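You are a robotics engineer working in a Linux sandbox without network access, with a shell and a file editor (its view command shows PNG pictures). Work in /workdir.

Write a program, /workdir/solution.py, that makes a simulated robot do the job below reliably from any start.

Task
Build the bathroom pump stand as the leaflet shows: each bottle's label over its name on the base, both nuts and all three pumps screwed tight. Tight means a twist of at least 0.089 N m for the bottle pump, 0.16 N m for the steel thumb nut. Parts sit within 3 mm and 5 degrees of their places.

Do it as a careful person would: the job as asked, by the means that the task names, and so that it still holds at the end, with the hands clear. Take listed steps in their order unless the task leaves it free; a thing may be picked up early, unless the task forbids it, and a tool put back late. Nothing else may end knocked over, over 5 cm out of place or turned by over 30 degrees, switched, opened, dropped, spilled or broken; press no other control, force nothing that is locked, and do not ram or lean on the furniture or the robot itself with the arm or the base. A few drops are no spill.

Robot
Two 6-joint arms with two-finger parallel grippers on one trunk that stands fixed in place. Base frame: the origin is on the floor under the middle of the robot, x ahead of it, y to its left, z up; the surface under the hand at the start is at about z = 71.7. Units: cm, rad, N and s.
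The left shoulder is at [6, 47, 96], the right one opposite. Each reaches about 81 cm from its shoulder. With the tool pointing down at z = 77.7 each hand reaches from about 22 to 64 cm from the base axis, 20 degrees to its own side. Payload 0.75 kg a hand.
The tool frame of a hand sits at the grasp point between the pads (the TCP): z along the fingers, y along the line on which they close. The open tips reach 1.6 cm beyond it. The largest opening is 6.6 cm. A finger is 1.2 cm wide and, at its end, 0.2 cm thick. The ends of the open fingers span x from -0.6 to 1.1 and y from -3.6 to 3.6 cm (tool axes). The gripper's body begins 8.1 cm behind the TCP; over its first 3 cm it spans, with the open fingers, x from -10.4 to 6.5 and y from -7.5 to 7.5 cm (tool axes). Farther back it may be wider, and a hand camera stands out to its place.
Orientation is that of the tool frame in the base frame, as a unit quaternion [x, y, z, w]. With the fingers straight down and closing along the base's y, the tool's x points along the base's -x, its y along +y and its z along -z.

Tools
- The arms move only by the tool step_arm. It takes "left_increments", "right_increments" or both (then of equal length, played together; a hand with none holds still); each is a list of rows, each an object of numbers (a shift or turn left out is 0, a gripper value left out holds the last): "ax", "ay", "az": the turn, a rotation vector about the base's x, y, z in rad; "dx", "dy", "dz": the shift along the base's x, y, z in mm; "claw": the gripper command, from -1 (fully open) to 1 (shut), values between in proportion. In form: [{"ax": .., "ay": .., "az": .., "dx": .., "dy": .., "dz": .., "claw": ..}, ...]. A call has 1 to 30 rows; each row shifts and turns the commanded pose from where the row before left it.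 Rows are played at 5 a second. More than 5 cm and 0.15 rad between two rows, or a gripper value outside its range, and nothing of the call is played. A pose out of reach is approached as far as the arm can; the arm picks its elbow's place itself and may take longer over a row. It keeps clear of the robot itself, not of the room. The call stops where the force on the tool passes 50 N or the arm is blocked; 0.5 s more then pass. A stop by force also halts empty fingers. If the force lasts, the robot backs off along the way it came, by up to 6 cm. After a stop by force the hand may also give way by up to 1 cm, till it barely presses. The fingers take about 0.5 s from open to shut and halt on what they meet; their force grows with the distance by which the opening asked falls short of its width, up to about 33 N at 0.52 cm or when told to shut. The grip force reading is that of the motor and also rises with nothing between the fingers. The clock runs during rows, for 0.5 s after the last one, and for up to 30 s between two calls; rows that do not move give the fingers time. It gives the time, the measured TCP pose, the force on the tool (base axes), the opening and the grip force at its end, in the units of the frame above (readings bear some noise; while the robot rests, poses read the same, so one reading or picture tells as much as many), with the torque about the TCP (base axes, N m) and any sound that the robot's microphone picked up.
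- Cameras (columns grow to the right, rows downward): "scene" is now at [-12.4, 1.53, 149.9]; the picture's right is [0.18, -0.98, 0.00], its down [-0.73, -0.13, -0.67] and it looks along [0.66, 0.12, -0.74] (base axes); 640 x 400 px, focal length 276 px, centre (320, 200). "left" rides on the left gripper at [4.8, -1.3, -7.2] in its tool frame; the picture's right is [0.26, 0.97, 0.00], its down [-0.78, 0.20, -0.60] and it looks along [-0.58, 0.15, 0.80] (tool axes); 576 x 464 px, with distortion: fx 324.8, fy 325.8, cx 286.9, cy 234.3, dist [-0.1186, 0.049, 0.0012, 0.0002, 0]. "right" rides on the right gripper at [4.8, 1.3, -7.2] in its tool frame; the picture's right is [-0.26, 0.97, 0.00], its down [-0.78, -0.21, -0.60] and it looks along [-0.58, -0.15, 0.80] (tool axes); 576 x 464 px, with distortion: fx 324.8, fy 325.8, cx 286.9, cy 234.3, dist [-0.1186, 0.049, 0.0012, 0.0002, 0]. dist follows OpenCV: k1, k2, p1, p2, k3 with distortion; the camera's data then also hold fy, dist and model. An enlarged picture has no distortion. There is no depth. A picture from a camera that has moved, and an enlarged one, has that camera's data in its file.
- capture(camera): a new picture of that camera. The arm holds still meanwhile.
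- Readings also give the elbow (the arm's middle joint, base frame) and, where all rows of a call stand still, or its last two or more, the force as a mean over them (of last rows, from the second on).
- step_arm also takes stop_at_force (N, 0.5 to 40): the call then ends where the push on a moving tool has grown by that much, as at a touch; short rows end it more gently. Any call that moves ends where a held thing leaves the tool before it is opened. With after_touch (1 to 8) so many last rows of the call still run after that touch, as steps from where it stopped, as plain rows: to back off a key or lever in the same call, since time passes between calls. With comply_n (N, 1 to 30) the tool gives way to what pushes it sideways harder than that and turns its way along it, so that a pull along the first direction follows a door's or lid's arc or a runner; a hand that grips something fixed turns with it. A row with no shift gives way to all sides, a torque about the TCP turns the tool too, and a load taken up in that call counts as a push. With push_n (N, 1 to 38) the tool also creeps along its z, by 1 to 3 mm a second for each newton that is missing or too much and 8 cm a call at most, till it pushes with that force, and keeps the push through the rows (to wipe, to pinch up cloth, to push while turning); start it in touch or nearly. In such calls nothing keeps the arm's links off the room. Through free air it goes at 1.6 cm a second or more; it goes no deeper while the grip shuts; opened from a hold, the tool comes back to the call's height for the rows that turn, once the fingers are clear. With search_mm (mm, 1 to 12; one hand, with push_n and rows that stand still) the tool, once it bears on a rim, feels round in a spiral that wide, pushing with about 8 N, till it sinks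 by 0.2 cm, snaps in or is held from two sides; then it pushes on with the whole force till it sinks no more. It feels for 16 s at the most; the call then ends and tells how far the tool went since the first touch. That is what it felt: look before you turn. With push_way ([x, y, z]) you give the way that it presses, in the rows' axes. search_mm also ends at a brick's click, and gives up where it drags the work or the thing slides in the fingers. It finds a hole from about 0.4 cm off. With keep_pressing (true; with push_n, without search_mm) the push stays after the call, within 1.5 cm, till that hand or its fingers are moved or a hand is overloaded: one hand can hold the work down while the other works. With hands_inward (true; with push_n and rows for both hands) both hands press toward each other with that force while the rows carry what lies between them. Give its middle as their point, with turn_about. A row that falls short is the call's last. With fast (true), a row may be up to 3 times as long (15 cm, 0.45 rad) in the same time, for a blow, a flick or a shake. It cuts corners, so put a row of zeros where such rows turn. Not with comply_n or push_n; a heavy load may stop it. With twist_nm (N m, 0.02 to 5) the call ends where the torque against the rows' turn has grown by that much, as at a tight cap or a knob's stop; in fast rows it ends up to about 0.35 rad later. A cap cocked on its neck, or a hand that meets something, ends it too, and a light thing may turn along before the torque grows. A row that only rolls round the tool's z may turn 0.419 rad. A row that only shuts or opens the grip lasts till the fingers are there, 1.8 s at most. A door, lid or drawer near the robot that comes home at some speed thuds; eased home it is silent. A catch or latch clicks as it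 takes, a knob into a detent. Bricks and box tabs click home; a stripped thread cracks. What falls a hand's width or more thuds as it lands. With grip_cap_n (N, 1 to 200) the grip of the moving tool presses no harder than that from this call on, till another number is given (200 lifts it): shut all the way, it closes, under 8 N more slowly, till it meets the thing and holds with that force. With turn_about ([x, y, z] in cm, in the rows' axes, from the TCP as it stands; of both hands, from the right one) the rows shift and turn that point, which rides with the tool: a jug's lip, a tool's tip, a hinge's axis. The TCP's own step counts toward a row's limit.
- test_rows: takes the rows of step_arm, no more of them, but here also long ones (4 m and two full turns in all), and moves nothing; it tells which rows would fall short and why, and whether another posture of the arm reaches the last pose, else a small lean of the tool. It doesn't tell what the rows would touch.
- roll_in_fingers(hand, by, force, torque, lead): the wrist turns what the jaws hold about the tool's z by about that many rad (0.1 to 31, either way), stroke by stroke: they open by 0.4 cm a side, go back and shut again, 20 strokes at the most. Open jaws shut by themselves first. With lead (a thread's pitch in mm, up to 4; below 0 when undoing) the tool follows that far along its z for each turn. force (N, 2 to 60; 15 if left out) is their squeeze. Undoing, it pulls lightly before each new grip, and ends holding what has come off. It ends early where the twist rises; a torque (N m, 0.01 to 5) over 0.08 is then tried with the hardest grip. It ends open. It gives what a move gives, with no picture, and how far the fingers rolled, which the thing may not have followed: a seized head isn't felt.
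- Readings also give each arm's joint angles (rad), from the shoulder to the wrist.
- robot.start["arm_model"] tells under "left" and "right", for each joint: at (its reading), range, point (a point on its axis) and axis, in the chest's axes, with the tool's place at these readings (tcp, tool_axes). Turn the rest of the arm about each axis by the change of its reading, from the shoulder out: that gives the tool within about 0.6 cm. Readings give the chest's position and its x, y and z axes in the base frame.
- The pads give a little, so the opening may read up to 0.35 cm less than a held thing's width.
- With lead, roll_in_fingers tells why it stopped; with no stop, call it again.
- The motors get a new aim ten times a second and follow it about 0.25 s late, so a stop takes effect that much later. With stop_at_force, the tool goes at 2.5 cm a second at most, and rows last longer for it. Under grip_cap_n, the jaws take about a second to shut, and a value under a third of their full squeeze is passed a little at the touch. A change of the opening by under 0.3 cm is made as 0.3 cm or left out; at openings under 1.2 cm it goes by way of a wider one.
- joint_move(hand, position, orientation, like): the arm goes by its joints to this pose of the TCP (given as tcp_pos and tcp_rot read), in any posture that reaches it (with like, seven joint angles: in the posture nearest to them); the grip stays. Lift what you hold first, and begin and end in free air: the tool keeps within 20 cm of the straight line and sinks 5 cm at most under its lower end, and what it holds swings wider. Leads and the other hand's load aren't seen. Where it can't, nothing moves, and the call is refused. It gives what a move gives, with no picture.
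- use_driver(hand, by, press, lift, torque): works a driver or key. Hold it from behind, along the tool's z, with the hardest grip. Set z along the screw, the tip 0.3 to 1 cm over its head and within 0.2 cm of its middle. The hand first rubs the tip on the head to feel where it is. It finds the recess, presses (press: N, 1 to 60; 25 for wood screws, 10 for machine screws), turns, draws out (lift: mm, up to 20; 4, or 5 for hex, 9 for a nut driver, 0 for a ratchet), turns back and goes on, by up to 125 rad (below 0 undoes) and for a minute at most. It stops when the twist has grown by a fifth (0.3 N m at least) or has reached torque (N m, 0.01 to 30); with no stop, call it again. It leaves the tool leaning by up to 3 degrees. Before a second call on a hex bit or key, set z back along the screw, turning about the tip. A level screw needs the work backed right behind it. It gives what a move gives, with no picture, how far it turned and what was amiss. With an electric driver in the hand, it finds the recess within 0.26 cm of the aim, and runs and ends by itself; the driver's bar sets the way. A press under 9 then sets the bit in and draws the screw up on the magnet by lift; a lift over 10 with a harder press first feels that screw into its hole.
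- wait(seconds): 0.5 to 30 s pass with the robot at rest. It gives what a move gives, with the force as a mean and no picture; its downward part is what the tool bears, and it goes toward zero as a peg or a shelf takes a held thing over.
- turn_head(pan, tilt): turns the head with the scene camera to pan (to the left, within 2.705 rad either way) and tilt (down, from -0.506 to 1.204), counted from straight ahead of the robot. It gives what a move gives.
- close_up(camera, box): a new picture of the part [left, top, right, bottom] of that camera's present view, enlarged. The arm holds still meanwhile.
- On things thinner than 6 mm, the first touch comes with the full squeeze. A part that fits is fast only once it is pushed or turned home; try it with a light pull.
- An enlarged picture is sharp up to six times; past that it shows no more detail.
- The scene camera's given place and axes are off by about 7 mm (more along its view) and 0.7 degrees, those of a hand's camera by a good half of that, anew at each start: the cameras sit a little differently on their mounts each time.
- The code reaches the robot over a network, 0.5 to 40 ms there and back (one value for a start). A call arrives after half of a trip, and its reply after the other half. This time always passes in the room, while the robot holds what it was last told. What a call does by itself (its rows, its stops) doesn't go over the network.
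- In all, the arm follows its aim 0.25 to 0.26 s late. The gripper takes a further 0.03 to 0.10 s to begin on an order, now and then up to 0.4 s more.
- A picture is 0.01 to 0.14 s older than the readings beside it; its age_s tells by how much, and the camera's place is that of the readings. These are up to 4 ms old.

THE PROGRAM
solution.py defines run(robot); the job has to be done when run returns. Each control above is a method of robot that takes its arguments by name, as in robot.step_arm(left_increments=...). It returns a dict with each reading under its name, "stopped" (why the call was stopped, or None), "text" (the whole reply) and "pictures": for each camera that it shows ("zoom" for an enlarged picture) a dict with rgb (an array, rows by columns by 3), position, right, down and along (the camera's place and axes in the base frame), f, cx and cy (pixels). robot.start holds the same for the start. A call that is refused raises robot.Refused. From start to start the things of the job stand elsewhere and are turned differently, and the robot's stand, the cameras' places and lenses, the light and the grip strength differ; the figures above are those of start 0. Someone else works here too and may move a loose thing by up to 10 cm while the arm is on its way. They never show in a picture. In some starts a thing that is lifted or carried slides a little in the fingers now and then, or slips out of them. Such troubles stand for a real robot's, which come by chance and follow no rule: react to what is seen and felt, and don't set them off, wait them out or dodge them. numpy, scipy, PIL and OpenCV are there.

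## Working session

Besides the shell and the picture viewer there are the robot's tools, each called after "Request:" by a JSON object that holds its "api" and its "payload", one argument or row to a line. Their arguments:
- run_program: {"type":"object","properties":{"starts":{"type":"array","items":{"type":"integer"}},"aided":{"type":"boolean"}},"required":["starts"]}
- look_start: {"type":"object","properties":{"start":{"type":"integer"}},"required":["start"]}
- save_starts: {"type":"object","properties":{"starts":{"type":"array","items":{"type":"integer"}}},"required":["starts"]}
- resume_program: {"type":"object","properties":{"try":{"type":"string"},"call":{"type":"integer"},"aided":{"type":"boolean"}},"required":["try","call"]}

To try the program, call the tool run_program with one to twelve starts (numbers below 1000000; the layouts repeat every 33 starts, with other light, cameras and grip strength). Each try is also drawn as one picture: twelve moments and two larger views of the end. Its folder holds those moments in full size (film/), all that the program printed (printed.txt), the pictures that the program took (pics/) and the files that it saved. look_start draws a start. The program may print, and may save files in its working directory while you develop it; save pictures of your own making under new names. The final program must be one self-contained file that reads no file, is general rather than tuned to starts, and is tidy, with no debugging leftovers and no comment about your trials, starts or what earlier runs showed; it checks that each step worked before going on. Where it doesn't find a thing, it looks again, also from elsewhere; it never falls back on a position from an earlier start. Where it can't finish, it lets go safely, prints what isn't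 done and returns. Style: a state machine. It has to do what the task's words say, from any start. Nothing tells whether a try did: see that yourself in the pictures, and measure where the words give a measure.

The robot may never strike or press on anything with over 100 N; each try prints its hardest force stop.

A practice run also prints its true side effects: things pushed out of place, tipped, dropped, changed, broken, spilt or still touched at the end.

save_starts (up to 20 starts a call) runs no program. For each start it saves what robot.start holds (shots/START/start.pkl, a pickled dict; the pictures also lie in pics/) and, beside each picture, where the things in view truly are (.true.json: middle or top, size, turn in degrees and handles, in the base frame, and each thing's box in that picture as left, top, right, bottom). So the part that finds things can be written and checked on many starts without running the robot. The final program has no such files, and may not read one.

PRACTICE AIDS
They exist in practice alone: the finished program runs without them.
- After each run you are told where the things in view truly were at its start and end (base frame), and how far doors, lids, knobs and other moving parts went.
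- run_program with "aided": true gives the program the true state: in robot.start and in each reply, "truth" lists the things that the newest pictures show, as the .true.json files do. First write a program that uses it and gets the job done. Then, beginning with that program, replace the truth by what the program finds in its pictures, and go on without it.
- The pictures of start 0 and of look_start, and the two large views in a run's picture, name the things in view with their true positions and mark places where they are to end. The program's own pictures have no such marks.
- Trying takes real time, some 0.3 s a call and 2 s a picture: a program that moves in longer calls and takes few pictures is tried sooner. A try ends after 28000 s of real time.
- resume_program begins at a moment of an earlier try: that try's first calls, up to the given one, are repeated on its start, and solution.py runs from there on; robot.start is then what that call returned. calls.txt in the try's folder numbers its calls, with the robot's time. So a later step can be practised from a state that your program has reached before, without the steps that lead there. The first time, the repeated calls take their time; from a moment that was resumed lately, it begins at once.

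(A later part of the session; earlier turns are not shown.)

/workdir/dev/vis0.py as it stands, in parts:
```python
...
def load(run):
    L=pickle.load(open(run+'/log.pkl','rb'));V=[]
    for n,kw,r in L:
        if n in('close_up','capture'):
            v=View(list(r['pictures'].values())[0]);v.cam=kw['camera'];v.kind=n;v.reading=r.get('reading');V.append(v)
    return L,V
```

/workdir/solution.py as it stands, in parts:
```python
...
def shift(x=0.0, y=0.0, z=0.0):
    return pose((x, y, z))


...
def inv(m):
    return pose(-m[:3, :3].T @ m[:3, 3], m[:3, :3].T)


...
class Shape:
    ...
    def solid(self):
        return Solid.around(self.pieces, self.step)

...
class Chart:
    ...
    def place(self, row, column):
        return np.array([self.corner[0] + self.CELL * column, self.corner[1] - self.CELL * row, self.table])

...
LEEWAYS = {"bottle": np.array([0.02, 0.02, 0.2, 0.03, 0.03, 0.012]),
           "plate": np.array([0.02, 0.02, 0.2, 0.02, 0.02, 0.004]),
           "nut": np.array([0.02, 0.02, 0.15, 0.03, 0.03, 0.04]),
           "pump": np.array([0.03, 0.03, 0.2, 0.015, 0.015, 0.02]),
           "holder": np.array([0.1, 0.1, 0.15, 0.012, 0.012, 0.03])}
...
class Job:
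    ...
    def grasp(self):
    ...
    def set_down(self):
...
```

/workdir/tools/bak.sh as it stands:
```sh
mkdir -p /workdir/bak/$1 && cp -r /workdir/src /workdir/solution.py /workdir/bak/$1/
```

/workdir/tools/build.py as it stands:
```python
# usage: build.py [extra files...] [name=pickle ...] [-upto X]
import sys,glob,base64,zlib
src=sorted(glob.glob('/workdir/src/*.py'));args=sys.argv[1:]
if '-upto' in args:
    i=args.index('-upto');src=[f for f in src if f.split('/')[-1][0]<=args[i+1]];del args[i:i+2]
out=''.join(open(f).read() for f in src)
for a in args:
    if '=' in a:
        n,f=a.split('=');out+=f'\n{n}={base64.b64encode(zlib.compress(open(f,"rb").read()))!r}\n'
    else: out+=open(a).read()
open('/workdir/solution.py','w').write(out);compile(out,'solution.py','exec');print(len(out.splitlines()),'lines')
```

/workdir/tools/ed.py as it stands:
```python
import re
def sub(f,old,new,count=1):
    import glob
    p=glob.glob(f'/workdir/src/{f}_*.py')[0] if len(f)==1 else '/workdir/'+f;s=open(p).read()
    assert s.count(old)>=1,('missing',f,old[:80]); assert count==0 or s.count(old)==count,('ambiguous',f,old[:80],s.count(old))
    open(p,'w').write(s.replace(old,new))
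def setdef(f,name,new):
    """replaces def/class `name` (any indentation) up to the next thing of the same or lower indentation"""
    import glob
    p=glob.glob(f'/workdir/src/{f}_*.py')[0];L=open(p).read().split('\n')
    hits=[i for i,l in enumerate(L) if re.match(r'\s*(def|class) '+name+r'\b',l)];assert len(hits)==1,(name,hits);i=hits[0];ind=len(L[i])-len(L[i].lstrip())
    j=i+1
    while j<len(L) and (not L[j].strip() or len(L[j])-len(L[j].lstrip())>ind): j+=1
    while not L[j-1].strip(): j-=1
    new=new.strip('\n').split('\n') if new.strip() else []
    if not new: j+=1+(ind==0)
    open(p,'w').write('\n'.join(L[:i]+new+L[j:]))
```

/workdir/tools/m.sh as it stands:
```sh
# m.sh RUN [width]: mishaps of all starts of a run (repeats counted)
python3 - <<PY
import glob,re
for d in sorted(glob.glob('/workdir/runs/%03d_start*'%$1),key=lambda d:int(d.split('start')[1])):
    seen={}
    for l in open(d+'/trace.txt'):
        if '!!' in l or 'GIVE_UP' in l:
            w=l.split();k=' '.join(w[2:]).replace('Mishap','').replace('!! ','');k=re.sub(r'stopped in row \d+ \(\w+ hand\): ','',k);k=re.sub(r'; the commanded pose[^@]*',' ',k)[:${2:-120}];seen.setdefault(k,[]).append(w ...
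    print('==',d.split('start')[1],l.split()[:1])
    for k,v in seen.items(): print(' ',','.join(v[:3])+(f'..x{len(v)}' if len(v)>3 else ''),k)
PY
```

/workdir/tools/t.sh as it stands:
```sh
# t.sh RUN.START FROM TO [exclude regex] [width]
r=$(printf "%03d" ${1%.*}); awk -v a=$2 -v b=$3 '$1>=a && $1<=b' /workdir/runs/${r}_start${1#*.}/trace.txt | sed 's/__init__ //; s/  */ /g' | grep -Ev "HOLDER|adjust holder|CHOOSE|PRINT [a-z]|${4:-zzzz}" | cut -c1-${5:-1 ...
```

```bash
cd /workdir; cp bak/solution_final2.py solution.py; for s in 077_start524 077_start557 077_start590 077_start623 056_start392 054_start359; do echo == $s; grep -E -A7 "SET_DOWN holder" runs/$s/trace.txt | grep -E "press" | cut -c1-120; grep -E "examine holder|GRASP holder" -A0 runs/$s/trace.txt | grep examine | cut -c1-120;  grep -E -A3 "GRASP holder" runs/$s/trace.txt | grep "adjust holder" | cut -c1-120; grep -m1 "see_stand (" runs/$s/trace.txt | cut -c1-100; done; grep -n -A26 "def press" src/e_arm.py
```

```text
== 077_start524
 429    464  press miss d[0.05 -0.01 0.25|-0.3 0.3 0.1] F[-5.0, -0.5, 8.1] 
1217   1269  press miss d[0.21 0.09 0.40|0.0 -0.0 0.1] F[-13.0, -3.9, 2.4] 
  70     94  examine holder (55.63,-31.45,72.08 y93.0 t0.3) ERR[0.96 0.73 0.03] y-87 t0 w0.00 frontTrue 
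 436    472  examine holder (41.13,-39.82,72.01 y63.7 t0.5) ERR[ 0.93  0.63 -0.04] y-117 t0 w0.00 frontTrue 
1224   1277  examine holder (55.80,-31.17,72.04 y93.2 t0.1) ERR[ 0.8   0.71 -0.01] y-87 t0 w0.00 frontTrue 
 418    450  adjust holder True (55.48,-31.36,71.99 y92.9 t0.6) ERR[ 0.81  0.79 -0.06] y-87 t0 
1206   1256  adjust holder True (41.10,-39.81,72.06 y63.2 t0.5) ERR[0.89 0.64 0.01] y-117 t0 
 111    153  see_stand (33.67,-4.32,72.09 y82.4 t0.0) ERR[0.47 0.28 0.09] y82 t0 drift[ 0.05 -0.11  
== 077_start557
 487    562  press miss d[0.18 0.01 0.34|-0.0 -0.1 -0.1] F[-4.6, -1.7, 6.8] 
1153   1237  press miss d[-0.19 -0.09 0.14|-0.0 0.5 -0.1] F[-15.5, -4.7, 0.7] 
  68    100  examine holder (55.58,-31.55,72.04 y93.0 t0.8) ERR[ 0.81  0.67 -0.01] y-87 t0 w0.00 frontTrue 
 494    570  examine holder (41.20,-39.95,72.21 y-146.7 t0.2) ERR[0.8  0.62 0.16] y33 t0 w0.00 frontTrue 
1160   1244  examine holder (55.54,-31.44,72.19 y92.9 t0.6) ERR[0.89 0.83 0.14] y-87 t0 w0.00 frontTrue 
 476    548  adjust holder True (55.55,-31.27,72.49 y93.1 t0.5) ERR[0.85 0.89 0.44] y-87 t0 
1142   1223  adjust holder True (41.27,-39.89,72.24 y-146.8 t0.5) ERR[0.84 0.67 0.19] y33 t0 
 106    156  see_stand (33.56,-4.42,72.17 y82.4 t0.0) ERR[0.36 0.18 0.17] y82 t0 drift[ 0.01 -0.11  
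== 077_start590
 417    435  press miss d[0.01 0.02 0.25|-0.2 0.1 -0.1] F[-6.9, -0.4, 4.6] 
1201   1250  press miss d[0.12 -0.03 0.52|-0.2 0.0 0.0] F[-12.5, -3.7, 6.1] 
  68     92  examine holder (55.74,-31.51,71.65 y93.1 t0.2) ERR[ 0.95  0.68 -0.4 ] y-87 t0 w0.00 frontTrue 
 424    443  examine holder (45.07,-39.94,71.63 y33.2 t0.3) ERR[ 1.17  0.49 -0.42] y-147 t0 w0.00 frontTrue 
1208   1258  examine holder (55.59,-31.39,71.67 y93.4 t0.3) ERR[ 0.99  0.68 -0.38] y-87 t0 w0.00 frontTrue 
 405    420  adjust holder True (55.54,-31.30,71.52 y93.1 t0.7) ERR[ 0.77  0.84 -0.53] y-87 t0 
1190   1238  adjust holder True (45.01,-39.75,71.72 y33.2 t0.3) ERR[ 1.1   0.62 -0.33] y-147 t0 
 105    147  see_stand (33.74,-4.09,71.88 y82.5 t0.0) ERR[ 0.54  0.51 -0.12] y82 t0 drift[-0.03 -0.0
== 077_start623
 436    472  press miss d[0.23 0.03 0.31|-0.1 -0.4 0.1] F[-6.8, -0.6, 9.1] 
1169   1186  press miss d[0.03 0.10 0.23|0.2 0.3 -0.4] F[-9.9, -2.4, 4.5] 
  68     94  examine holder (55.71,-31.28,72.21 y93.1 t0.8) ERR[0.94 0.9  0.16] y-87 t0 w0.00 frontTrue 
 443    480  examine holder (41.27,-39.78,71.82 y-146.9 t0.6) ERR[ 0.81  0.78 -0.23] y32 t0 w0.00 frontTrue 
1155   1167  examine holder (41.50,-39.86,72.00 y-146.9 t0.3) ERR[ 0.97  0.74 -0.05] y32 t0 w0.00 frontTrue 
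1176   1194  examine holder (55.74,-31.46,72.02 y92.9 t0.8) ERR[ 0.87  0.78 -0.03] y-88 t0 w0.00 frontTrue 
 422    455  adjust holder True (55.62,-31.29,72.33 y93.3 t0.4) ERR[0.88 0.91 0.28] y-87 t0 
1158   1173  adjust holder True (41.48,-39.72,72.05 y-147.2 t1.1) ERR[ 0.92  0.8  -0.  ] y32 t0 
 106    144  see_stand (33.55,-4.32,72.16 y82.4 t0.0) ERR[0.35 0.28 0.16] y82 t0 drift[ 0.01 -0.09  
== 056_start392
 464    532  press miss d[0.30 0.09 0.21|0.3 -0.2 -0.2] F[-1.4, 0.2, 6.1] 
1165   1253  press miss d[0.08 0.14 0.64|0.1 0.1 -0.3] F[-10.4, -2.9, 8.5] 
  68    100  examine holder (55.61,-31.38,72.17 y93.0 t0.6) ERR[0.87 0.79 0.12] y-87 t0 w0.00 frontTrue 
 136    185  examine holder (55.44,-31.54,71.92 y93.2 t0.3) ERR[ 0.76  0.64 -0.13] y-87 t0 w0.00 frontTrue 
 471    540  examine holder (37.33,-43.96,72.10 y-146.0 t0.6) ERR[0.81 0.59 0.05] y33 t0 w0.00 frontTrue 
1172   1260  examine holder (55.67,-31.58,72.28 y93.5 t0.5) ERR[0.93 0.89 0.23] y-87 t0 w0.00 frontTrue 
 451    515  adjust holder True (55.57,-31.85,71.98 y93.9 t1.0) ERR[ 0.83  0.42 -0.07] y-87 t0 
1152   1237  adjust holder True (37.46,-43.91,72.13 y-145.8 t0.8) ERR[0.94 0.61 0.08] y33 t0 
 105    155  see_stand (33.60,-4.46,72.16 y82.4 t0.0) ERR[0.4  0.14 0.16] y82 t0 drift[ 0.05 -0.11  
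== 054_start359
 425    450  press miss d[0.19 0.17 0.49|0.1 -0.2 0.2] F[-7.8, -0.6, 8.6] 
 542    592  press miss d[0.33 0.09 0.66|0.1 0.1 0.1] F[-8.6, -1.8, 10.9] 
  70     96  examine holder (55.78,-31.63,71.98 y93.2 t0.6) ERR[ 0.92  0.6  -0.07] y-87 t0 w0.00 frontTrue 
 432    458  examine holder (42.94,-39.44,71.92 y33.1 t0.5) ERR[ 1.04  0.61 -0.13] y-148 t0 w0.00 frontTrue 
 549    599  examine holder (56.52,-30.86,72.21 y93.2 t1.1) ERR[0.92 0.72 0.16] y-87 t0 w0.00 frontTrue 
 414    436  adjust holder True (56.34,-31.15,71.90 y93.1 t3.4) ERR[ 1.23  1.08 -0.16] y-87 t0 
 529    576  adjust holder True (42.89,-39.40,72.11 y33.5 t0.6) ERR[0.95 0.55 0.06] y-148 t0 
 109    150  see_stand (33.64,-4.33,72.13 y82.4 t0.0) ERR[0.44 0.27 0.13] y82 t0 drift[ 0.03 -0.12  
270:    def press(self, held, target, leeway, length=0.4):
271-        """Leads the held frame toward a target that it may not get to; gives where it got."""
272-        path = [self.true_joints(self.goal)]
273-        start = self.forward(path[0]) @ held
274-        change = difference(target, start)
275-        for share in np.linspace(0, 1, int(norm(change[:3]) / 2.5) + 2)[1:]:
276-            path += self.sweep(path[-1], self.fine_step(path[-1], held, nudged(start, share * change), leeway), length)
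277-        self.follow(path[1:], free=False)
278-        return self.tool @ held
279-
280-    def sunk(self, q, depth):
281-        """The joint angles at which a force straight down has lowered the hand by this much."""
282-        rise = self.jacobian(q)[2]
283-        return q - depth * SAG * rise / (SAG @ rise ** 2)
284-
285-    def bear_down(self, depth):
286-        start = self.true_joints(self.goal)
287-        self.follow(self.sweep(start, self.sunk(start, depth), 0.4), free=False)
288-
289-    def relax(self, bias=0.0):
290-        """Stops pressing, so that the hand won't jump; with a bias it creeps down rather than up."""
291-        q = self.sunk(self.q, bias)
292-        self.goal = self.reading_for(q)
293-        self.follow([q], free=False, rest=0)
294-
295-    def set_opening(self, width, **options):
296-        self.play([{"claw": float(np.clip(1 - 2 * width / FULL_OPENING, -1, 1))}], **options)
```

```bash
cd /workdir && python3 - <<'E'
import sys; sys.path.insert(0,'tools')
from ed import sub
sub('i','''            self.world.holder_home = thing.pose
''','''            self.world.holder_home = shift(z=max(self.world.table - thing.solid.low[2], 0)) @ thing.pose
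''')
sub('i','''    def set_down(self):
        arm, where, leeway = self.place.arm, self.place.where, LEEWAYS["holder"]
        held = inv(arm.load.grasp.tool)
''','''    def set_down(self):
        """Lowers the load onto the table; it may touch a little earlier where a new look has found the place free."""
        arm, where, leeway = self.place.arm, self.place.where, LEEWAYS["holder"]
        held, early = inv(arm.load.grasp.tool), 0.6 + 0.4 * self.tries[self.thing, self.thing.moves]
''')
sub('i','''leeway)[2, 3] > where[2, 3] + 0.6:''','''leeway)[2, 3] > where[2, 3] + early:''')
E
python3 tools/build.py dev/trace.py && awk 'length>120' src/*.py | wc -l
```

```text
3269 lines
0
```

Request:
{"api": "run_program", "payload": {
  "starts": [508,541,574,656,689,532,565,553,554,534,535,536],
  "aided": true
}}

```text
start 508: the program ran to its end; ended at 1396 s after 1279 calls; force stops 0; side effects: none; picture: runs/078_start508/film.png
truly, at the start (base frame, cm): pump stand base middle [32.4, 4.0, 79.3], turned -92.0 degrees; square shampoo bottle middle [45.7, 33.0, 79.1], turned -156.0 degrees; square conditioner bottle middle [30.7, 37.5, 79.1], turned -158.0 degrees; square body wash bottle middle [32.7, 29.9, 79.1], turned 113.0 degrees; collar plate middle [44.3, 4.0, 74.2], turned -80.0 degrees; bottle pump middle [50.2, -17.5, 74.7], turned 5.0 degrees; bottle pump middle [39.9, -18.9, 73.7], turned -94.0 degrees; bottle pump middle [42.5, -33.0, 74.7], turned 168.0 degrees; steel thumb nut middle [30.8, -14.8, 73.1], turned 55.0 degrees; wooden pump holder middle [45.6, -21.7, 77.8], turned -80.0 degrees; wooden plate rest middle [44.3, 4.0, 73.2], turned -80.0 degrees; pump stand leaflet middle [65.3, 2.0, 85.7], turned -74.0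 degrees
truly, at the end (base frame, cm): pump stand base middle [32.2, 3.8, 79.3], turned -92.0 degrees; square shampoo bottle middle [32.3, 10.0, 79.9], turned -93.0 degrees; square conditioner bottle middle [32.2, 3.8, 79.9], turned -93.0 degrees; square body wash bottle middle [32.0, -2.4, 79.9], turned -93.0 degrees; collar plate middle [32.2, 3.7, 84.7], turned -92.0 degrees; bottle pump middle [31.3, -2.4, 82.6], turned -92.0 degrees; bottle pump middle [31.6, 10.0, 82.6], turned -89.0 degrees; bottle pump middle [31.5, 3.8, 82.6], turned -91.0 degrees; steel thumb nut middle [32.5, 15.3, 85.6], turned -1.0 degrees; steel thumb nut middle [31.8, -7.7, 85.6], turned -49.0 degrees
calls 1279 clock 1396 cpu 221 mishaps 6 PRINT The pump stand is built.

start 541: the program ran to its end; ended at 1210 s after 1126 calls; force stops 0; side effects: none; picture: runs/078_start541/film.png
truly, at the start (base frame, cm): pump stand base middle [32.4, 4.0, 79.3], turned -92.0 degrees; square shampoo bottle middle [45.7, 33.0, 79.1], turned -156.0 degrees; square conditioner bottle middle [30.7, 37.5, 79.1], turned -158.0 degrees; square body wash bottle middle [32.7, 29.9, 79.1], turned 113.0 degrees; collar plate middle [44.3, 4.0, 74.2], turned -80.0 degrees; bottle pump middle [50.1, -17.5, 74.7], turned 5.0 degrees; bottle pump middle [39.9, -18.9, 73.7], turned -94.0 degrees; bottle pump middle [42.5, -33.0, 74.7], turned 168.0 degrees; steel thumb nut middle [22.6, 1.4, 73.1], turned 151.0 degrees; steel thumb nut middle [30.8, -14.8, 73.1], turned 55.0 degrees; wooden pump holder middle [45.6, -21.7, 77.8], turned -80.0 degrees; wooden plate rest middle [44.3, 4.0, 73.2], turned -80.0 degrees
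truly, at the end (base frame, cm): pump stand base middle [32.3, 3.8, 79.3], turned -92.0 degrees; square shampoo bottle middle [32.4, 10.0, 79.9], turned -93.0 degrees; square conditioner bottle middle [32.3, 3.8, 79.9], turned -93.0 degrees; square body wash bottle middle [32.1, -2.4, 79.9], turned -93.0 degrees; collar plate middle [32.2, 3.8, 84.7], turned -92.0 degrees; bottle pump middle [31.6, 3.8, 82.6], turned -91.0 degrees; bottle pump middle [31.8, 10.0, 82.6], turned -88.0 degrees; bottle pump middle [31.4, -2.3, 82.6], turned -94.0 degrees; steel thumb nut middle [32.6, 15.3, 85.6], turned 51.0 degrees; steel thumb nut middle [31.9, -7.7, 85.6], turned -53.0 degrees
calls 1126 clock 1210 cpu 155 mishaps 1 PRINT The pump stand is built.

start 574: the program ran to its end; ended at 884 s after 812 calls; force stops 0; side effects: none; picture: runs/078_start574/film.png
truly, at the start (base frame, cm): pump stand base middle [32.4, 4.0, 79.3], turned -92.0 degrees; square shampoo bottle middle [45.7, 33.0, 79.1], turned -156.0 degrees; square conditioner bottle middle [30.7, 37.5, 79.1], turned -158.0 degrees; square body wash bottle middle [32.7, 29.9, 79.1], turned 113.0 degrees; collar plate middle [44.3, 4.0, 74.2], turned -80.0 degrees; bottle pump middle [50.1, -17.5, 74.7], turned 5.0 degrees; bottle pump middle [39.9, -18.9, 73.7], turned -95.0 degrees; bottle pump middle [42.5, -33.0, 74.7], turned 168.0 degrees; steel thumb nut middle [22.6, 1.4, 73.1], turned 151.0 degrees; steel thumb nut middle [30.8, -14.8, 73.1], turned 55.0 degrees; wooden pump holder middle [45.6, -21.7, 77.8], turned -80.0 degrees; wooden plate rest middle [44.3, 4.0, 73.2], turned -80.0 degrees; pump stand leaflet middle [65.3, 2.0, 85.7], turned -74.0 degrees
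truly, at the end (base frame, cm): pump stand base middle [32.4, 3.9, 79.3], turned -92.0 degrees; square shampoo bottle middle [32.6, 10.1, 79.9], turned -92.0 degrees; square conditioner bottle middle [32.4, 3.9, 79.9], turned -92.0 degrees; square body wash bottle middle [32.2, -2.3, 79.9], turned -92.0 degrees; collar plate middle [32.3, 3.9, 84.7], turned -92.0 degrees; bottle pump middle [50.1, -17.5, 74.7], turned 5.0 degrees; bottle pump middle [39.9, -18.9, 73.7], turned -95.0 degrees; bottle pump middle [42.5, -33.0, 74.7], turned 168.0 degrees; steel thumb nut middle [32.0, -7.6, 85.6], turned -50.0 degrees
calls 812 clock 882 cpu 158 mishaps 13 PRINT Not done: the nut isn't in place; the pump isn't in place; the pump isn't in place; the pump isn't in place

start 656: the program ran to its end; ended at 1140 s after 1112 calls; force stops 0; side effects: none; picture: runs/078_start656/film.png
truly, at the start (base frame, cm): pump stand base middle [33.2, -4.6, 78.9], turned 82.0 degrees; square shampoo bottle middle [43.5, 25.9, 78.7], turned -146.0 degrees; square conditioner bottle middle [29.1, 26.5, 78.7], turned -26.0 degrees; square body wash bottle middle [58.6, 22.5, 78.7], turned 103.0 degrees; collar plate middle [47.3, 1.8, 73.8], turned -82.0 degrees; bottle pump middle [51.1, -48.4, 73.5], turned 107.0 degrees; bottle pump middle [56.0, -19.4, 73.5], turned -108.0 degrees; bottle pump middle [26.2, -32.6, 73.5], turned 98.0 degrees; steel thumb nut middle [30.1, -38.0, 72.7], turned 66.0 degrees; steel thumb nut middle [70.8, -32.4, 72.7], turned 174.0 degrees; wooden plate rest middle [47.3, 1.8, 72.8], turned -82.0 degrees; wooden pump holder middle [54.7, -32.2, 77.4], turned -87.0 degrees; pump stand leaflet middle [75.9, 1.0, 85.2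], turned -82.0 degrees
truly, at the end (base frame, cm): pump stand base middle [33.1, -4.7, 78.9], turned 81.0 degrees; square shampoo bottle middle [32.2, -10.8, 79.5], turned 80.0 degrees; square conditioner bottle middle [33.1, -4.7, 79.5], turned 80.0 degrees; square body wash bottle middle [34.0, 1.4, 79.5], turned 80.0 degrees; collar plate middle [33.1, -4.7, 84.3], turned -98.0 degrees; bottle pump middle [32.9, -10.9, 82.2], turned 82.0 degrees; bottle pump middle [34.7, 1.3, 82.2], turned 81.0 degrees; bottle pump middle [33.8, -4.8, 82.2], turned 81.0 degrees; steel thumb nut middle [31.4, -16.1, 85.2], turned 144.0 degrees; steel thumb nut middle [34.8, 6.7, 85.2], turned -106.0 degrees
calls 1112 clock 1139 cpu 92 mishaps 0 PRINT The pump stand is built.

start 689: the program ran to its end; ended at 671 s after 581 calls; force stops 0; side effects: none; picture: runs/078_start689/film.png
truly, at the start (base frame, cm): pump stand base middle [33.2, -4.6, 78.9], turned 82.0 degrees; square shampoo bottle middle [43.5, 25.9, 78.7], turned -145.0 degrees; square conditioner bottle middle [29.1, 26.5, 78.7], turned -26.0 degrees; square body wash bottle middle [58.6, 22.5, 78.7], turned 103.0 degrees; collar plate middle [47.3, 1.8, 73.8], turned -82.0 degrees; bottle pump middle [50.9, -47.8, 73.2], turned 107.0 degrees; bottle pump middle [55.8, -20.0, 73.2], turned -109.0 degrees; bottle pump middle [26.3, -32.6, 73.5], turned 98.0 degrees; steel thumb nut middle [30.1, -38.0, 72.7], turned 66.0 degrees; steel thumb nut middle [70.9, -32.4, 72.7], turned 174.0 degrees; wooden pump holder middle [54.8, -32.2, 77.4], turned -87.0 degrees; wooden plate rest middle [47.3, 1.8, 72.8], turned -82.0 degrees
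truly, at the end (base frame, cm): pump stand base middle [33.1, -4.6, 78.9], turned 82.0 degrees; square shampoo bottle middle [32.2, -10.7, 79.5], turned 82.0 degrees; square conditioner bottle middle [33.2, -4.7, 79.5], turned 82.0 degrees; square body wash bottle middle [34.0, 1.5, 79.5], turned 82.0 degrees; collar plate middle [33.2, -4.6, 84.3], turned -98.0 degrees; bottle pump middle [50.9, -47.8, 73.2], turned 107.0 degrees; bottle pump middle [55.8, -20.0, 73.2], turned -109.0 degrees; bottle pump middle [26.3, -32.6, 73.5], turned 98.0 degrees; steel thumb nut middle [31.5, -16.0, 85.2], turned 137.0 degrees; steel thumb nut middle [78.9, -31.3, 72.7], turned 174.0 degrees
calls 581 clock 671 cpu 89 mishaps 1 PRINT Not done: the nut isn't in place; the pump isn't in place; the pump isn't in place; the pump isn't in place

start 532: the program ran to its end; ended at 1292 s after 1233 calls; force stops 0; side effects: none; picture: runs/078_start532/film.png
truly, at the start (base frame, cm): pump stand base middle [33.7, 8.1, 78.5], turned 72.0 degrees; square shampoo bottle middle [43.3, 28.5, 78.2], turned 125.0 degrees; square conditioner bottle middle [51.3, 39.1, 78.2], turned 150.0 degrees; square body wash bottle middle [33.6, 37.1, 78.2], turned -92.0 degrees; collar plate middle [53.9, 9.8, 73.4], turned -76.0 degrees; bottle pump middle [39.8, 4.1, 73.0], turned 137.0 degrees; bottle pump middle [57.0, -6.2, 72.8], turned 82.0 degrees; bottle pump middle [37.7, -3.3, 73.0], turned 64.0 degrees; steel thumb nut middle [51.6, -44.0, 72.2], turned 97.0 degrees; steel thumb nut middle [51.0, -7.1, 72.2], turned 141.0 degrees; wooden plate rest middle [53.9, 9.8, 72.3], turned -76.0 degrees; wooden pump holder middle [61.0, -21.4, 76.9], turned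 -76.0 degrees
truly, at the end (base frame, cm): pump stand base middle [29.0, 17.1, 78.5], turned 84.0 degrees; square shampoo bottle middle [28.3, 11.0, 79.0], turned 83.0 degrees; square conditioner bottle middle [29.0, 17.1, 79.0], turned 83.0 degrees; square body wash bottle middle [29.6, 23.3, 79.0], turned 83.0 degrees; collar plate middle [29.0, 17.2, 83.8], turned 85.0 degrees; bottle pump middle [30.3, 23.2, 81.8], turned 84.0 degrees; bottle pump middle [29.7, 17.0, 81.8], turned 84.0 degrees; bottle pump middle [29.0, 10.9, 81.8], turned 86.0 degrees; steel thumb nut middle [27.8, 5.7, 84.8], turned 174.0 degrees; steel thumb nut middle [30.1, 28.6, 84.8], turned -144.0 degrees
calls 1233 clock 1292 cpu 109 mishaps 4 PRINT The pump stand is built.

start 565: the program ran to its end; ended at 1237 s after 1170 calls; force stops 0; side effects: none; picture: runs/078_start565/film.png
truly, at the start (base frame, cm): pump stand base middle [33.7, 8.1, 78.5], turned 72.0 degrees; square shampoo bottle middle [43.3, 28.5, 78.2], turned 125.0 degrees; square conditioner bottle middle [51.3, 39.1, 78.2], turned 150.0 degrees; square body wash bottle middle [33.6, 37.1, 78.2], turned -92.0 degrees; collar plate middle [53.9, 9.9, 73.4], turned -76.0 degrees; bottle pump middle [39.8, 4.1, 73.0], turned 137.0 degrees; bottle pump middle [57.0, -6.2, 72.8], turned 82.0 degrees; bottle pump middle [37.7, -3.3, 73.0], turned 64.0 degrees; steel thumb nut middle [51.6, -44.0, 72.2], turned 97.0 degrees; steel thumb nut middle [51.0, -7.1, 72.2], turned 141.0 degrees; wooden plate rest middle [53.9, 9.9, 72.3], turned -76.0 degrees; wooden pump holder middle [61.0, -21.3, 76.9], turned -76.0 degrees; pump stand leaflet middle [76.0, 11.1, 84.8], turned -83.0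 degrees
truly, at the end (base frame, cm): pump stand base middle [31.4, 15.6, 78.5], turned 81.0 degrees; square shampoo bottle middle [30.4, 9.4, 79.0], turned 80.0 degrees; square conditioner bottle middle [31.4, 15.5, 79.0], turned 80.0 degrees; square body wash bottle middle [32.3, 21.7, 79.0], turned 80.0 degrees; collar plate middle [31.4, 15.5, 83.8], turned 81.0 degrees; bottle pump middle [33.0, 21.6, 81.8], turned 81.0 degrees; bottle pump middle [32.1, 15.4, 81.8], turned 82.0 degrees; bottle pump middle [31.1, 9.3, 81.8], turned 83.0 degrees; steel thumb nut middle [29.7, 4.2, 84.8], turned 152.0 degrees; steel thumb nut middle [33.1, 26.9, 84.8], turned -151.0 degrees
calls 1170 clock 1236 cpu 96 mishaps 0 PRINT The pump stand is built.

start 553: the program ran to its end; ended at 1292 s after 1195 calls; force stops 0; side effects: none; picture: runs/078_start553/film.png
truly, at the start (base frame, cm): pump stand base middle [37.8, 7.1, 78.0], turned -134.0 degrees; square shampoo bottle middle [59.0, 44.1, 77.8], turned 131.0 degrees; square conditioner bottle middle [51.2, 33.1, 77.8], turned -170.0 degrees; square body wash bottle middle [40.6, 35.9, 77.8], turned -2.0 degrees; collar plate middle [56.9, 8.8, 72.9], turned -89.0 degrees; bottle pump middle [51.4, -7.9, 72.6], turned -92.0 degrees; bottle pump middle [58.9, -41.1, 72.4], turned -20.0 degrees; bottle pump middle [64.7, -29.6, 72.6], turned -21.0 degrees; steel thumb nut middle [33.2, -31.7, 71.8], turned 163.0 degrees; steel thumb nut middle [42.3, -41.3, 71.8], turned -52.0 degrees; wooden pump holder middle [54.3, -25.6, 76.5], turned -91.0 degrees; wooden plate rest middle [56.9, 8.8, 71.9], turned -89.0 degrees
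truly, at the end (base frame, cm): pump stand base middle [36.4, 4.1, 78.0], turned -141.0 degrees; square shampoo bottle middle [41.3, 8.0, 78.6], turned -143.0 degrees; square conditioner bottle middle [36.4, 4.1, 78.6], turned -143.0 degrees; square body wash bottle middle [31.6, 0.3, 78.6], turned -143.0 degrees; collar plate middle [36.3, 4.1, 83.4], turned 39.0 degrees; bottle pump middle [40.8, 8.5, 81.3], turned -140.0 degrees; bottle pump middle [36.0, 4.7, 81.3], turned -140.0 degrees; bottle pump middle [31.2, 0.8, 81.3], turned -142.0 degrees; steel thumb nut middle [27.4, -3.0, 84.3], turned -3.0 degrees; steel thumb nut middle [45.4, 11.3, 84.3], turned -123.0 degrees
calls 1195 clock 1291 cpu 132 mishaps 0 PRINT The pump stand is built.

start 554: the program ran to its end; ended at 1319 s after 1264 calls; force stops 0; side effects: none; picture: runs/078_start554/film.png
truly, at the start (base frame, cm): pump stand base middle [30.2, -13.6, 78.5], turned 78.0 degrees; square shampoo bottle middle [41.8, 41.2, 78.3], turned 152.0 degrees; square conditioner bottle middle [50.1, 28.1, 78.3], turned 175.0 degrees; square body wash bottle middle [59.4, 43.1, 78.3], turned -119.0 degrees; collar plate middle [40.2, -15.7, 73.5], turned -94.0 degrees; bottle pump middle [29.1, -32.8, 73.1], turned 35.0 degrees; bottle pump middle [38.4, -34.9, 72.9], turned -136.0 degrees; bottle pump middle [45.1, -43.5, 73.1], turned -26.0 degrees; steel thumb nut middle [42.0, 5.4, 72.3], turned -151.0 degrees; steel thumb nut middle [45.8, -38.4, 72.3], turned 87.0 degrees; wooden plate rest middle [40.2, -15.7, 72.4], turned -94.0 degrees; pump stand leaflet middle [60.5, -17.3, 84.9], turned -94.0 degrees; wooden pump holder middle [37.2, -47.5, 77.0], turned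 -94.0 degrees
truly, at the end (base frame, cm): pump stand base middle [30.0, -13.6, 78.5], turned 77.0 degrees; square shampoo bottle middle [28.7, -19.7, 79.1], turned 76.0 degrees; square conditioner bottle middle [30.0, -13.6, 79.1], turned 76.0 degrees; square body wash bottle middle [31.4, -7.6, 79.1], turned 76.0 degrees; collar plate middle [30.0, -13.5, 83.9], turned 77.0 degrees; bottle pump middle [29.3, -19.9, 81.8], turned 77.0 degrees; bottle pump middle [32.1, -7.7, 81.8], turned 78.0 degrees; bottle pump middle [30.7, -13.8, 81.8], turned 76.0 degrees; steel thumb nut middle [32.5, -2.4, 84.9], turned -85.0 degrees; steel thumb nut middle [27.5, -24.9, 84.9], turned 157.0 degrees; wooden pump holder middle [37.4, -47.6, 77.0], turned -96.0 degrees
calls 1264 clock 1318 cpu 151 mishaps 0 PRINT The pump stand is built.

start 534: the program ran to its end; ended at 1171 s after 1142 calls; force stops 0; side effects: none; picture: runs/078_start534/film.png
truly, at the start (base frame, cm): pump stand base middle [41.3, -4.5, 79.4], turned -87.0 degrees; square shampoo bottle middle [29.0, 12.5, 79.1], turned 56.0 degrees; square conditioner bottle middle [25.8, 22.9, 79.1], turned -148.0 degrees; square body wash bottle middle [30.2, 33.0, 79.1], turned 99.0 degrees; collar plate middle [55.4, 7.6, 74.3], turned -90.0 degrees; bottle pump middle [47.3, -28.1, 73.6], turned 137.0 degrees; bottle pump middle [50.5, -47.3, 73.7], turned 167.0 degrees; bottle pump middle [42.5, -43.0, 73.7], turned 117.0 degrees; steel thumb nut middle [60.5, -13.1, 73.1], turned 75.0 degrees; steel thumb nut middle [41.4, -37.7, 73.1], turned -99.0 degrees; wooden pump holder middle [57.2, -32.9, 77.8], turned -84.0 degrees; wooden plate rest middle [55.4, 7.6, 73.2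], turned -90.0 degrees; pump stand leaflet middle [75.8, 12.7, 85.7], turned -83.0 degrees
truly, at the end (base frame, cm): pump stand base middle [40.8, -4.4, 79.4], turned -87.0 degrees; square shampoo bottle middle [40.5, 1.8, 79.9], turned -88.0 degrees; square conditioner bottle middle [40.8, -4.4, 79.9], turned -89.0 degrees; square body wash bottle middle [41.1, -10.6, 79.9], turned -88.0 degrees; collar plate middle [40.7, -4.4, 84.7], turned -87.0 degrees; bottle pump middle [39.8, 1.8, 82.7], turned -86.0 degrees; bottle pump middle [40.4, -10.6, 82.7], turned -88.0 degrees; bottle pump middle [40.1, -4.4, 82.7], turned -88.0 degrees; steel thumb nut middle [40.2, 7.1, 85.7], turned 145.0 degrees; steel thumb nut middle [41.3, -15.9, 85.7], turned 165.0 degrees
calls 1142 clock 1171 cpu 95 mishaps 0 PRINT The pump stand is built.

start 535: the program ran to its end; ended at 1252 s after 1177 calls; force stops 0; side effects: none; picture: runs/078_start535/film.png
truly, at the start (base frame, cm): pump stand base middle [38.7, 8.8, 78.8], turned 106.0 degrees; square shampoo bottle middle [58.1, 47.9, 78.6], turned 130.0 degrees; square conditioner bottle middle [35.1, 27.7, 78.6], turned 65.0 degrees; square body wash bottle middle [44.5, 28.7, 78.6], turned 31.0 degrees; collar plate middle [57.7, 8.6, 73.8], turned -90.0 degrees; bottle pump middle [67.5, -22.4, 73.4], turned 145.0 degrees; bottle pump middle [41.7, -21.8, 73.4], turned 60.0 degrees; bottle pump middle [50.0, -32.3, 73.2], turned -87.0 degrees; steel thumb nut middle [50.3, -1.3, 72.6], turned -82.0 degrees; steel thumb nut middle [32.1, -15.8, 72.6], turned -101.0 degrees; wooden plate rest middle [57.7, 8.6, 72.7], turned -90.0 degrees; pump stand leaflet middle [79.8, 15.7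, 85.2], turned -81.0 degrees
truly, at the end (base frame, cm): pump stand base middle [38.2, 9.0, 78.8], turned 105.0 degrees; square shampoo bottle middle [39.7, 3.0, 79.4], turned 103.0 degrees; square conditioner bottle middle [38.2, 9.0, 79.4], turned 104.0 degrees; square body wash bottle middle [36.6, 15.0, 79.4], turned 103.0 degrees; collar plate middle [38.1, 9.1, 84.2], turned -75.0 degrees; bottle pump middle [40.4, 3.2, 82.1], turned 105.0 degrees; bottle pump middle [37.3, 15.2, 82.1], turned 107.0 degrees; bottle pump middle [38.8, 9.2, 82.1], turned 105.0 degrees; steel thumb nut middle [41.1, -2.1, 85.2], turned -63.0 degrees; steel thumb nut middle [35.3, 20.1, 85.2], turned -6.0 degrees
calls 1177 clock 1251 cpu 116 mishaps 0 PRINT The pump stand is built.

start 536: the program ran to its end; ended at 1244 s after 1191 calls; force stops 0; side effects: none; picture: runs/078_start536/film.png
truly, at the start (base frame, cm): pump stand base middle [44.1, 18.6, 79.8], turned -105.0 degrees; square shampoo bottle middle [71.8, 33.3, 79.5], turned 91.0 degrees; square conditioner bottle middle [57.6, 56.0, 79.5], turned -135.0 degrees; square body wash bottle middle [58.2, 31.7, 79.5], turned 47.0 degrees; collar plate middle [52.6, -2.6, 74.7], turned -96.0 degrees; bottle pump middle [31.0, -4.6, 74.3], turned 79.0 degrees; bottle pump middle [51.4, -49.4, 74.3], turned -33.0 degrees; bottle pump middle [58.1, -18.1, 74.3], turned -42.0 degrees; steel thumb nut middle [57.1, -13.6, 73.5], turned -94.0 degrees; steel thumb nut middle [26.4, -0.8, 73.5], turned -178.0 degrees; wooden plate rest middle [52.6, -2.6, 73.6], turned -96.0 degrees; wooden pump holder middle [48.4, -34.4, 78.2], turned -96.0 degrees; pump stand leaflet middle [72.8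, -4.9, 86.1], turned -96.0 degrees
truly, at the end (base frame, cm): pump stand base middle [43.6, 18.6, 79.8], turned -104.0 degrees; square shampoo bottle middle [45.1, 24.7, 80.3], turned -105.0 degrees; square conditioner bottle middle [43.6, 18.6, 80.3], turned -105.0 degrees; square body wash bottle middle [42.2, 12.6, 80.3], turned -105.0 degrees; collar plate middle [43.7, 18.6, 85.1], turned -104.0 degrees; bottle pump middle [41.5, 12.8, 83.1], turned -103.0 degrees; bottle pump middle [43.0, 18.7, 83.1], turned -101.0 degrees; bottle pump middle [44.5, 24.8, 83.1], turned -103.0 degrees; steel thumb nut middle [40.9, 7.5, 86.1], turned -28.0 degrees; steel thumb nut middle [46.4, 29.8, 86.1], turned 66.0 degrees
calls 1191 clock 1244 cpu 149 mishaps 2 PRINT The pump stand is built.
```

```bash
cd /workdir; cp bak/solution_final2.py solution.py; sh tools/bak.sh y; sh tools/m.sh 78 | cut -c1-190; sh tools/t.sh 78.574 60 260 "fit<|steer|find leaflet|see_|lower|press|RECOVER|REVIEW" 170 | grep -i nut | head -40
```

```text
== 508 ['1279']
  617,625 CARRY pump0 ('the arm finds no free way') @ _travel<travel<carry
  653 GRASP pump2 ("the pump isn't where it was") @ grasp
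  675,683,691 CARRY pump2 ('there is no place for the pump') @ _replan<carry
== 532 ['1233']
  465,489 GRASP nut1 ('the fingers have met something') @ reach<grasp
  661 GRASP pump1 ("the pump isn't where it was") @ grasp
  732 SEAT pump1 ("the pump doesn't go in") @ seat
== 534 ['1142']
== 535 ['1177']
== 536 ['1191']
  747,760 EXAMINE pump2 ("the pump isn't where it was thought") @ examine
== 541 ['1126']
  986 CARRY pump1 ('the held thing left the tool @ play<follow<glide<_travel<travel<carry
== 553 ['1195']
== 554 ['1264']
== 565 ['1170']
== 574 ['812']
  103 GRASP nut1 ("the fingers didn't close on the nut") @ _take_hold<grasp
  131,149,168..x7 GRASP nut1 ('out of reach') @ play<follow<pass_through<reach<grasp
  609,623,695..x5 EXAMINE nut1 ("the nut isn't where it was thought") @ examine
  812 GIVE_UP nut1
== 656 ['1112']
== 689 ['581']
  475 GRASP nut1 ("the nut isn't where it was") @ grasp
  560 GIVE_UP -
 66 104 EXAMINE nut1
 70 113 examine nut1 (22.85,1.37,72.45 y0.0 t0.0) ERR[ 0.25 -0.03 0.05] y151 t0 w0.00 frontTrue cpu4
 74 121 EXAMINE nut0
 79 136 examine nut0 (30.93,-14.70,72.45 y0.0 t0.1) ERR[0.13 0.1 0.05] y55 t0 w0.00 frontTrue cpu4
 95 162 route nut1 aside r w2.4 t20 o2.2 c0.7 @23,1 -> r w2.4 t20 o2.2 c0.1 @29,-28 
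 95 162 GRASP nut1
 98 168 adjust nut1 True (22.75,1.50,72.46 y0.0 t0.1) ERR[0.15 0.1 0.06] y151 t0 
 103 175 !! GRASP nut1 Mishap("the fingers didn't close on the nut") @ _take_hold<grasp
 114 181 fit_mounted nut1 None TRUE z-0.0 y147 t0 
 114 181 fit_mounted nut1 None TRUE z-0.0 y-117 t0 
 114 181 EXPLORE nut1
 116 187 EXPLORE nut1
 118 189 EXPLORE nut1
 120 192 EXPLORE nut1
 123 199 EXAMINE nut1
 127 205 examine nut1 (18.18,-1.33,72.46 y-0.0 t0.0) ERR[0.18 0.07 0.06] y151 t0 w0.00 frontTrue 
 127 205 route nut1 aside r w2.4 t40 o0.8 c4.0 @18,-1 -> r w2.4 t40 o2.2 c0.3 @33,-32 
 127 205 GRASP nut1
 131 211 !! GRASP nut1 Mishap('out of reach') @ play<follow<pass_through<reach<grasp
 141 217 EXAMINE nut1
 145 225 examine nut1 (18.17,-1.35,72.45 y-0.0 t0.0) ERR[0.17 0.05 0.05] y151 t0 w0.00 frontTrue 
 145 225 route nut1 aside r w2.4 t40 o0.8 c4.0 @18,-1 -> r w2.4 t40 o2.2 c0.3 @33,-32 
 145 225 GRASP nut1
 149 230 !! GRASP nut1 Mishap('out of reach') @ play<follow<pass_through<reach<grasp
 159 236 EXAMINE nut1
 163 245 examine nut1 (18.17,-1.32,72.45 y-0.0 t0.1) ERR[0.17 0.07 0.05] y151 t0 w0.00 frontTrue 
 163 245 route nut1 aside l w2.4 t40 o0.8 c4.1 @18,-1 -> l w2.4 t40 o2.2 c0.4 @45,52 
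 163 245 GRASP nut1
 168 256 !! GRASP nut1 Mishap('out of reach') @ play<follow<pass_through<reach<grasp
 178 261 EXAMINE nut1
 182 269 examine nut1 (18.18,-1.34,72.45 y-0.0 t0.1) ERR[0.18 0.06 0.05] y151 t0 w0.00 frontTrue 
 182 269 route nut1 aside l w2.4 t40 o0.8 c4.0 @18,-1 -> l w2.4 t40 o2.2 c0.4 @45,52 
 182 269 GRASP nut1
 187 280 !! GRASP nut1 Mishap('out of reach') @ play<follow<pass_through<reach<grasp
 197 286 EXAMINE nut1
 201 294 examine nut1 (18.18,-1.35,72.45 y-0.0 t0.1) ERR[0.18 0.05 0.05] y151 t0 w0.00 frontTrue 
 201 294 route nut1 aside r w2.4 t40 o0.8 c4.0 @18,-1 -> r w2.4 t40 o2.2 c0.3 @33,-32 
 201 294 GRASP nut1
 205 300 !! GRASP nut1 Mishap('out of reach') @ play<follow<pass_through<reach<grasp
 215 306 EXAMINE nut1
```

```bash
cd /workdir && grep -n -E "DECK|PALM|HAND_LENGTH|FOREARM_SOLID" src/[a-f]*.py | head -20; sed -n 1,60p src/e_arm.py; cat dev/r_493b.py | head -30; cat tools/snap.py; sh tools/t.sh 78.574 215 300 "fit|steer|find leaflet|see_|lower|press|RECOVER|REVIEW|EXAM|exam" 150 | head -12;  sh tools/t.sh 78.689 470 562 "fit|steer|find leaflet|see_|lower|press|RECOVER|REVIEW" 150 | head -24
```

```text
src/b_parts.py:167:PALM = Solid.around([box_corners((-3.2, -7.5, -11.5), (3.2, 7.5, -8.1)),
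src/b_parts.py:171:FOREARM_SOLID = Solid.around([box_corners((-3.5, -3.5, -3), (3.5, 3.5, 32))], 1.5)
src/b_parts.py:173:DECK = Solid.around([box_corners((-25, -64, -36), (17.2, 64, -12.5))]
src/e_arm.py:7:UPPER_ARM, FOREARM, HAND_LENGTH = np.array([5.955, 0.0, 30.0]), 30.0, 19.976
src/e_arm.py:53:        return upper, elbow, wrist, wrist @ turn_z(self.sign * q[5]) @ shift(z=HAND_LENGTH)
src/e_arm.py:81:        x, y, z = np.moveaxis(tool[..., :3, 3] - HAND_LENGTH * tool[..., :3, 2], -1, 0)
src/e_arm.py:321:        return [fingers_solid(round(opening, 1)).at(tool), PALM.at(tool), FOREARM_SOLID.at(elbow)]
src/f_world.py:102:        self.table, self.deck, self.rest = 72.0, DECK.at(shift(z=shoulder_height)), None


# ---------------------------------------------------------------------------------------------
# The arms
# ---------------------------------------------------------------------------------------------

UPPER_ARM, FOREARM, HAND_LENGTH = np.array([5.955, 0.0, 30.0]), 30.0, 19.976
JOINT_LOW = np.array([-1.6, -1.3, 0.4, -2.8, 0.22, -2.95])
JOINT_HIGH = np.array([1.9, 1.19, 2.8, 2.8, 2.12, 2.95])
# How far each joint gives way to the weight on it, and how far friction keeps it behind its command.
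SAG = np.array([0.0, 0.0093, 0.014, 0.04, 0.03, 0.0])
FRICTION = np.array([0.0045, 0.0025, 0.002, 0.001, 0.0, 0.005])
FRICTION_BY_WEIGHT = np.array([0.0, 0.0057, 0.006, 0.012, 0.0, 0.0])
FLEX = rad([0.0, 0.08, 0.33, 1.0, 0.6, 0.0])
# An arm's errors: its joints' offsets, its camera's place, its mounting, and how much it flexes.
ERROR_SPREAD = np.r_[0.02, 0.012, 0.012, 0.05, 0.05, 0.05, 0.3, 0.3, 0.6, 0.005, 0.005, 0.005,
                     0.4, 0.4, 0.3, 0.005, 0.005, 0.3]
FULL_OPENING = 6.6


def weight_on_joints(q):
    """How strongly the arm's own weight turns each joint."""
    pitch = q[1] + q[2]
    s, c = np.sin(pitch), np.cos(pitch)
    elbow = s + 0.2 * (s * np.cos(q[4]) + c * np.cos(q[3]) * np.sin(q[4]))
    return np.array([0, 1.35 * np.sin(q[1] + 0.196) + elbow, elbow, -0.2 * s * np.sin(q[3]) * np.sin(q[4]),
                     0.2 * (c * np.sin(q[4]) + s * np.cos(q[3]) * np.cos(q[4])), 0])


class Kinematics:
    """One arm's geometry, and the errors between its readings and where it truly is."""

    def __init__(self, side, start):
        self.side, self.sign = side, -1 if side == "left" else 1
        self.shoulder = np.round(start["chest position"], 1) + (6, -47 * self.sign, 0)
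        self.mount = inv(self.tool_reading(start)) @ camera_pose(start["pictures"][side])
        self.set_errors(np.zeros(len(ERROR_SPREAD)))

    def set_errors(self, errors):
        self.errors = errors
        self.root = pose(self.shoulder) @ from_vector(np.r_[errors[12:17], 0])
        self.camera_mount = self.mount @ from_vector(errors[6:12])

    def tool_reading(self, reply):
        axes = Rotation.from_quat(reply[self.side + "_tcp_rot"]).as_matrix()
        return pose(reply[self.side + "_tcp_pos"], axes)

    def frames(self, q, root=None):
        """The poses of shoulder, elbow, wrist and tool."""
        upper = (self.root if root is None else root) @ turn_z(self.sign * q[0]) @ turn_y(q[1])
        elbow = upper @ pose(UPPER_ARM) @ turn_y(q[2])
        wrist = elbow @ shift(z=FOREARM) @ turn_z(self.sign * q[3]) @ turn_y(q[4])
        return upper, elbow, wrist, wrist @ turn_z(self.sign * q[5]) @ shift(z=HAND_LENGTH)

    def forward(self, q):
        return self.frames(q)[3]

    def nominal(self, reading):
        """The tool's pose as the robot itself reckons it."""
        return self.frames(reading, pose(self.shoulder))[3]
exec(open('/workdir/dev/rp.py').read())
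quiet()
job,name=at('72.493',(806,'GRIP'))
P,W=job.planner,job.world;thing=job.thing;thread=THREADS['pump']
for skew in (0,.35,.5,.7):
    tool = shift(z=thread.height - 1) @ turn_z(PI/2+skew) @ turn_y(PI) @ shift(-PAD_X, 0, -1)
    tool2 = shift(z=thread.height - 1) @ turn_z(-PI/2+skew) @ turn_y(PI) @ shift(-PAD_X, 0, -1)
    sp=spaced((0,-1,SPOUT_Z),(0,-SPOUT_END,SPOUT_Z),.1)
    print('skew',skew,'closed gap to own spout',[round(float(fingers_solid(3.0).at(t).distance(sp).min()-.4),2) for t in (tool,tool2)])
nb=[t for t in W.pumps if t.tight][0]
for ny in (60,72,90,110):
    W.mount(nb,shift(-6.25,0,PUMP_SEAT+.2)@turn_z(rad(ny)))
    out=[]
    for own in (0,-25,25,60,160):
        W.mount(thing,shift(0,0,13.3)@turn_z(rad(own)))
        r=[P.stroke(thing,thread._replace(closings=np.add(thread.closings,s)),[2*PI],0) for s in (0,.5,-.5)]
        out.append(''.join('-' if not x else str(int(round(np.degrees(np.arccos(-x[0].grasp.tool[2,2]))/7))) for x in r))
    print(ny,out,flush=True)
# snap.py RUN.START CALL [STATE] -> dev/snap.pkl, prints the call to resume from
import sys,pickle
r,s=sys.argv[1].split('.');S=pickle.load(open('/workdir/runs/%03d_start%s/snaps.pkl'%(int(r),s),'rb'))
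x=[x for x in S if x[0]<=int(sys.argv[2]) and (len(sys.argv)<4 or x[1]==sys.argv[3])][-1];pickle.dump(x,open('/workdir/dev/snap.pkl','wb'));print(x[0],x[1],len(x[2]))
 219 315 route nut1 aside l w2.4 t40 o0.8 c4.1 @18,-1 -> l w2.4 t40 o2.2 c0.4 @45,52 
 219 315 GRASP nut1
 224 326 !! GRASP nut1 Mishap('out of reach') @ play<follow<pass_through<reach<grasp
 238 339 route nut1 aside r w2.4 t40 o0.8 c4.1 @18,-1 -> r w2.4 t40 o2.2 c0.3 @33,-32 
 238 339 GRASP nut1
 242 345 !! GRASP nut1 Mishap('out of reach') @ play<follow<pass_through<reach<grasp
 256 359 blockers nut1: [] 
 256 359 route body l w4.6 t0 o2.0 c0.2 @33,30 -> l w4.6 t0 o2.0 c0.2 slot6 
 256 359 GRASP body
 260 368 adjust body True (33.01,29.68,72.49 y113.4 t0.4) ERR[ 0.3 -0.18 0.09] y113 t0 
 263 373 set_opening left 0.0 -> 4.49 grip29.7 
 264 375 CARRY body
 472 523 examine pump0 (54.08,-17.81,73.49 y161.7 t89.6) ERR[ 0.64 0.72 -0.03] y-109 t90 w0.00 frontTrue 
 472 523 route nut1 r w2.4 t40 o2.2 c0.1 @71,-31 -> r w2.4 t40 o2.2 c0.7 slot12 
 472 523 GRASP nut1
 475 527 !! GRASP nut1 Mishap("the nut isn't where it was") @ grasp
 482 531 EXAMINE nut1
 486 538 examine nut1 (79.80,-30.13,71.94 y-0.0 t0.2) ERR[ 0.9 1.17 -0.06] y174 t0 w0.00 frontTrue 
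 486 538 route nut1 None 
 486 538 blockers nut1: [] 
 486 538 route nut1 bold None 
 486 538 blockers nut1: [] 
 493 543 EXPLORE nut1
 495 547 EXPLORE nut1
 497 550 EXPLORE nut1
 499 552 EXPLORE nut1
 502 558 EXPLORE nut1
 504 562 EXPLORE nut1
 507 568 EXPLORE nut1
 509 570 EXPLORE nut1
 511 573 EXPLORE nut1
 518 576 EXAMINE nut1
 522 582 examine nut1 (79.82,-30.13,71.94 y-0.0 t0.1) ERR[ 0.91 1.17 -0.06] y174 t0 w0.00 frontTrue 
 522 582 route nut1 None 
 522 582 blockers nut1: [] 
 522 582 route nut1 bold None 
```

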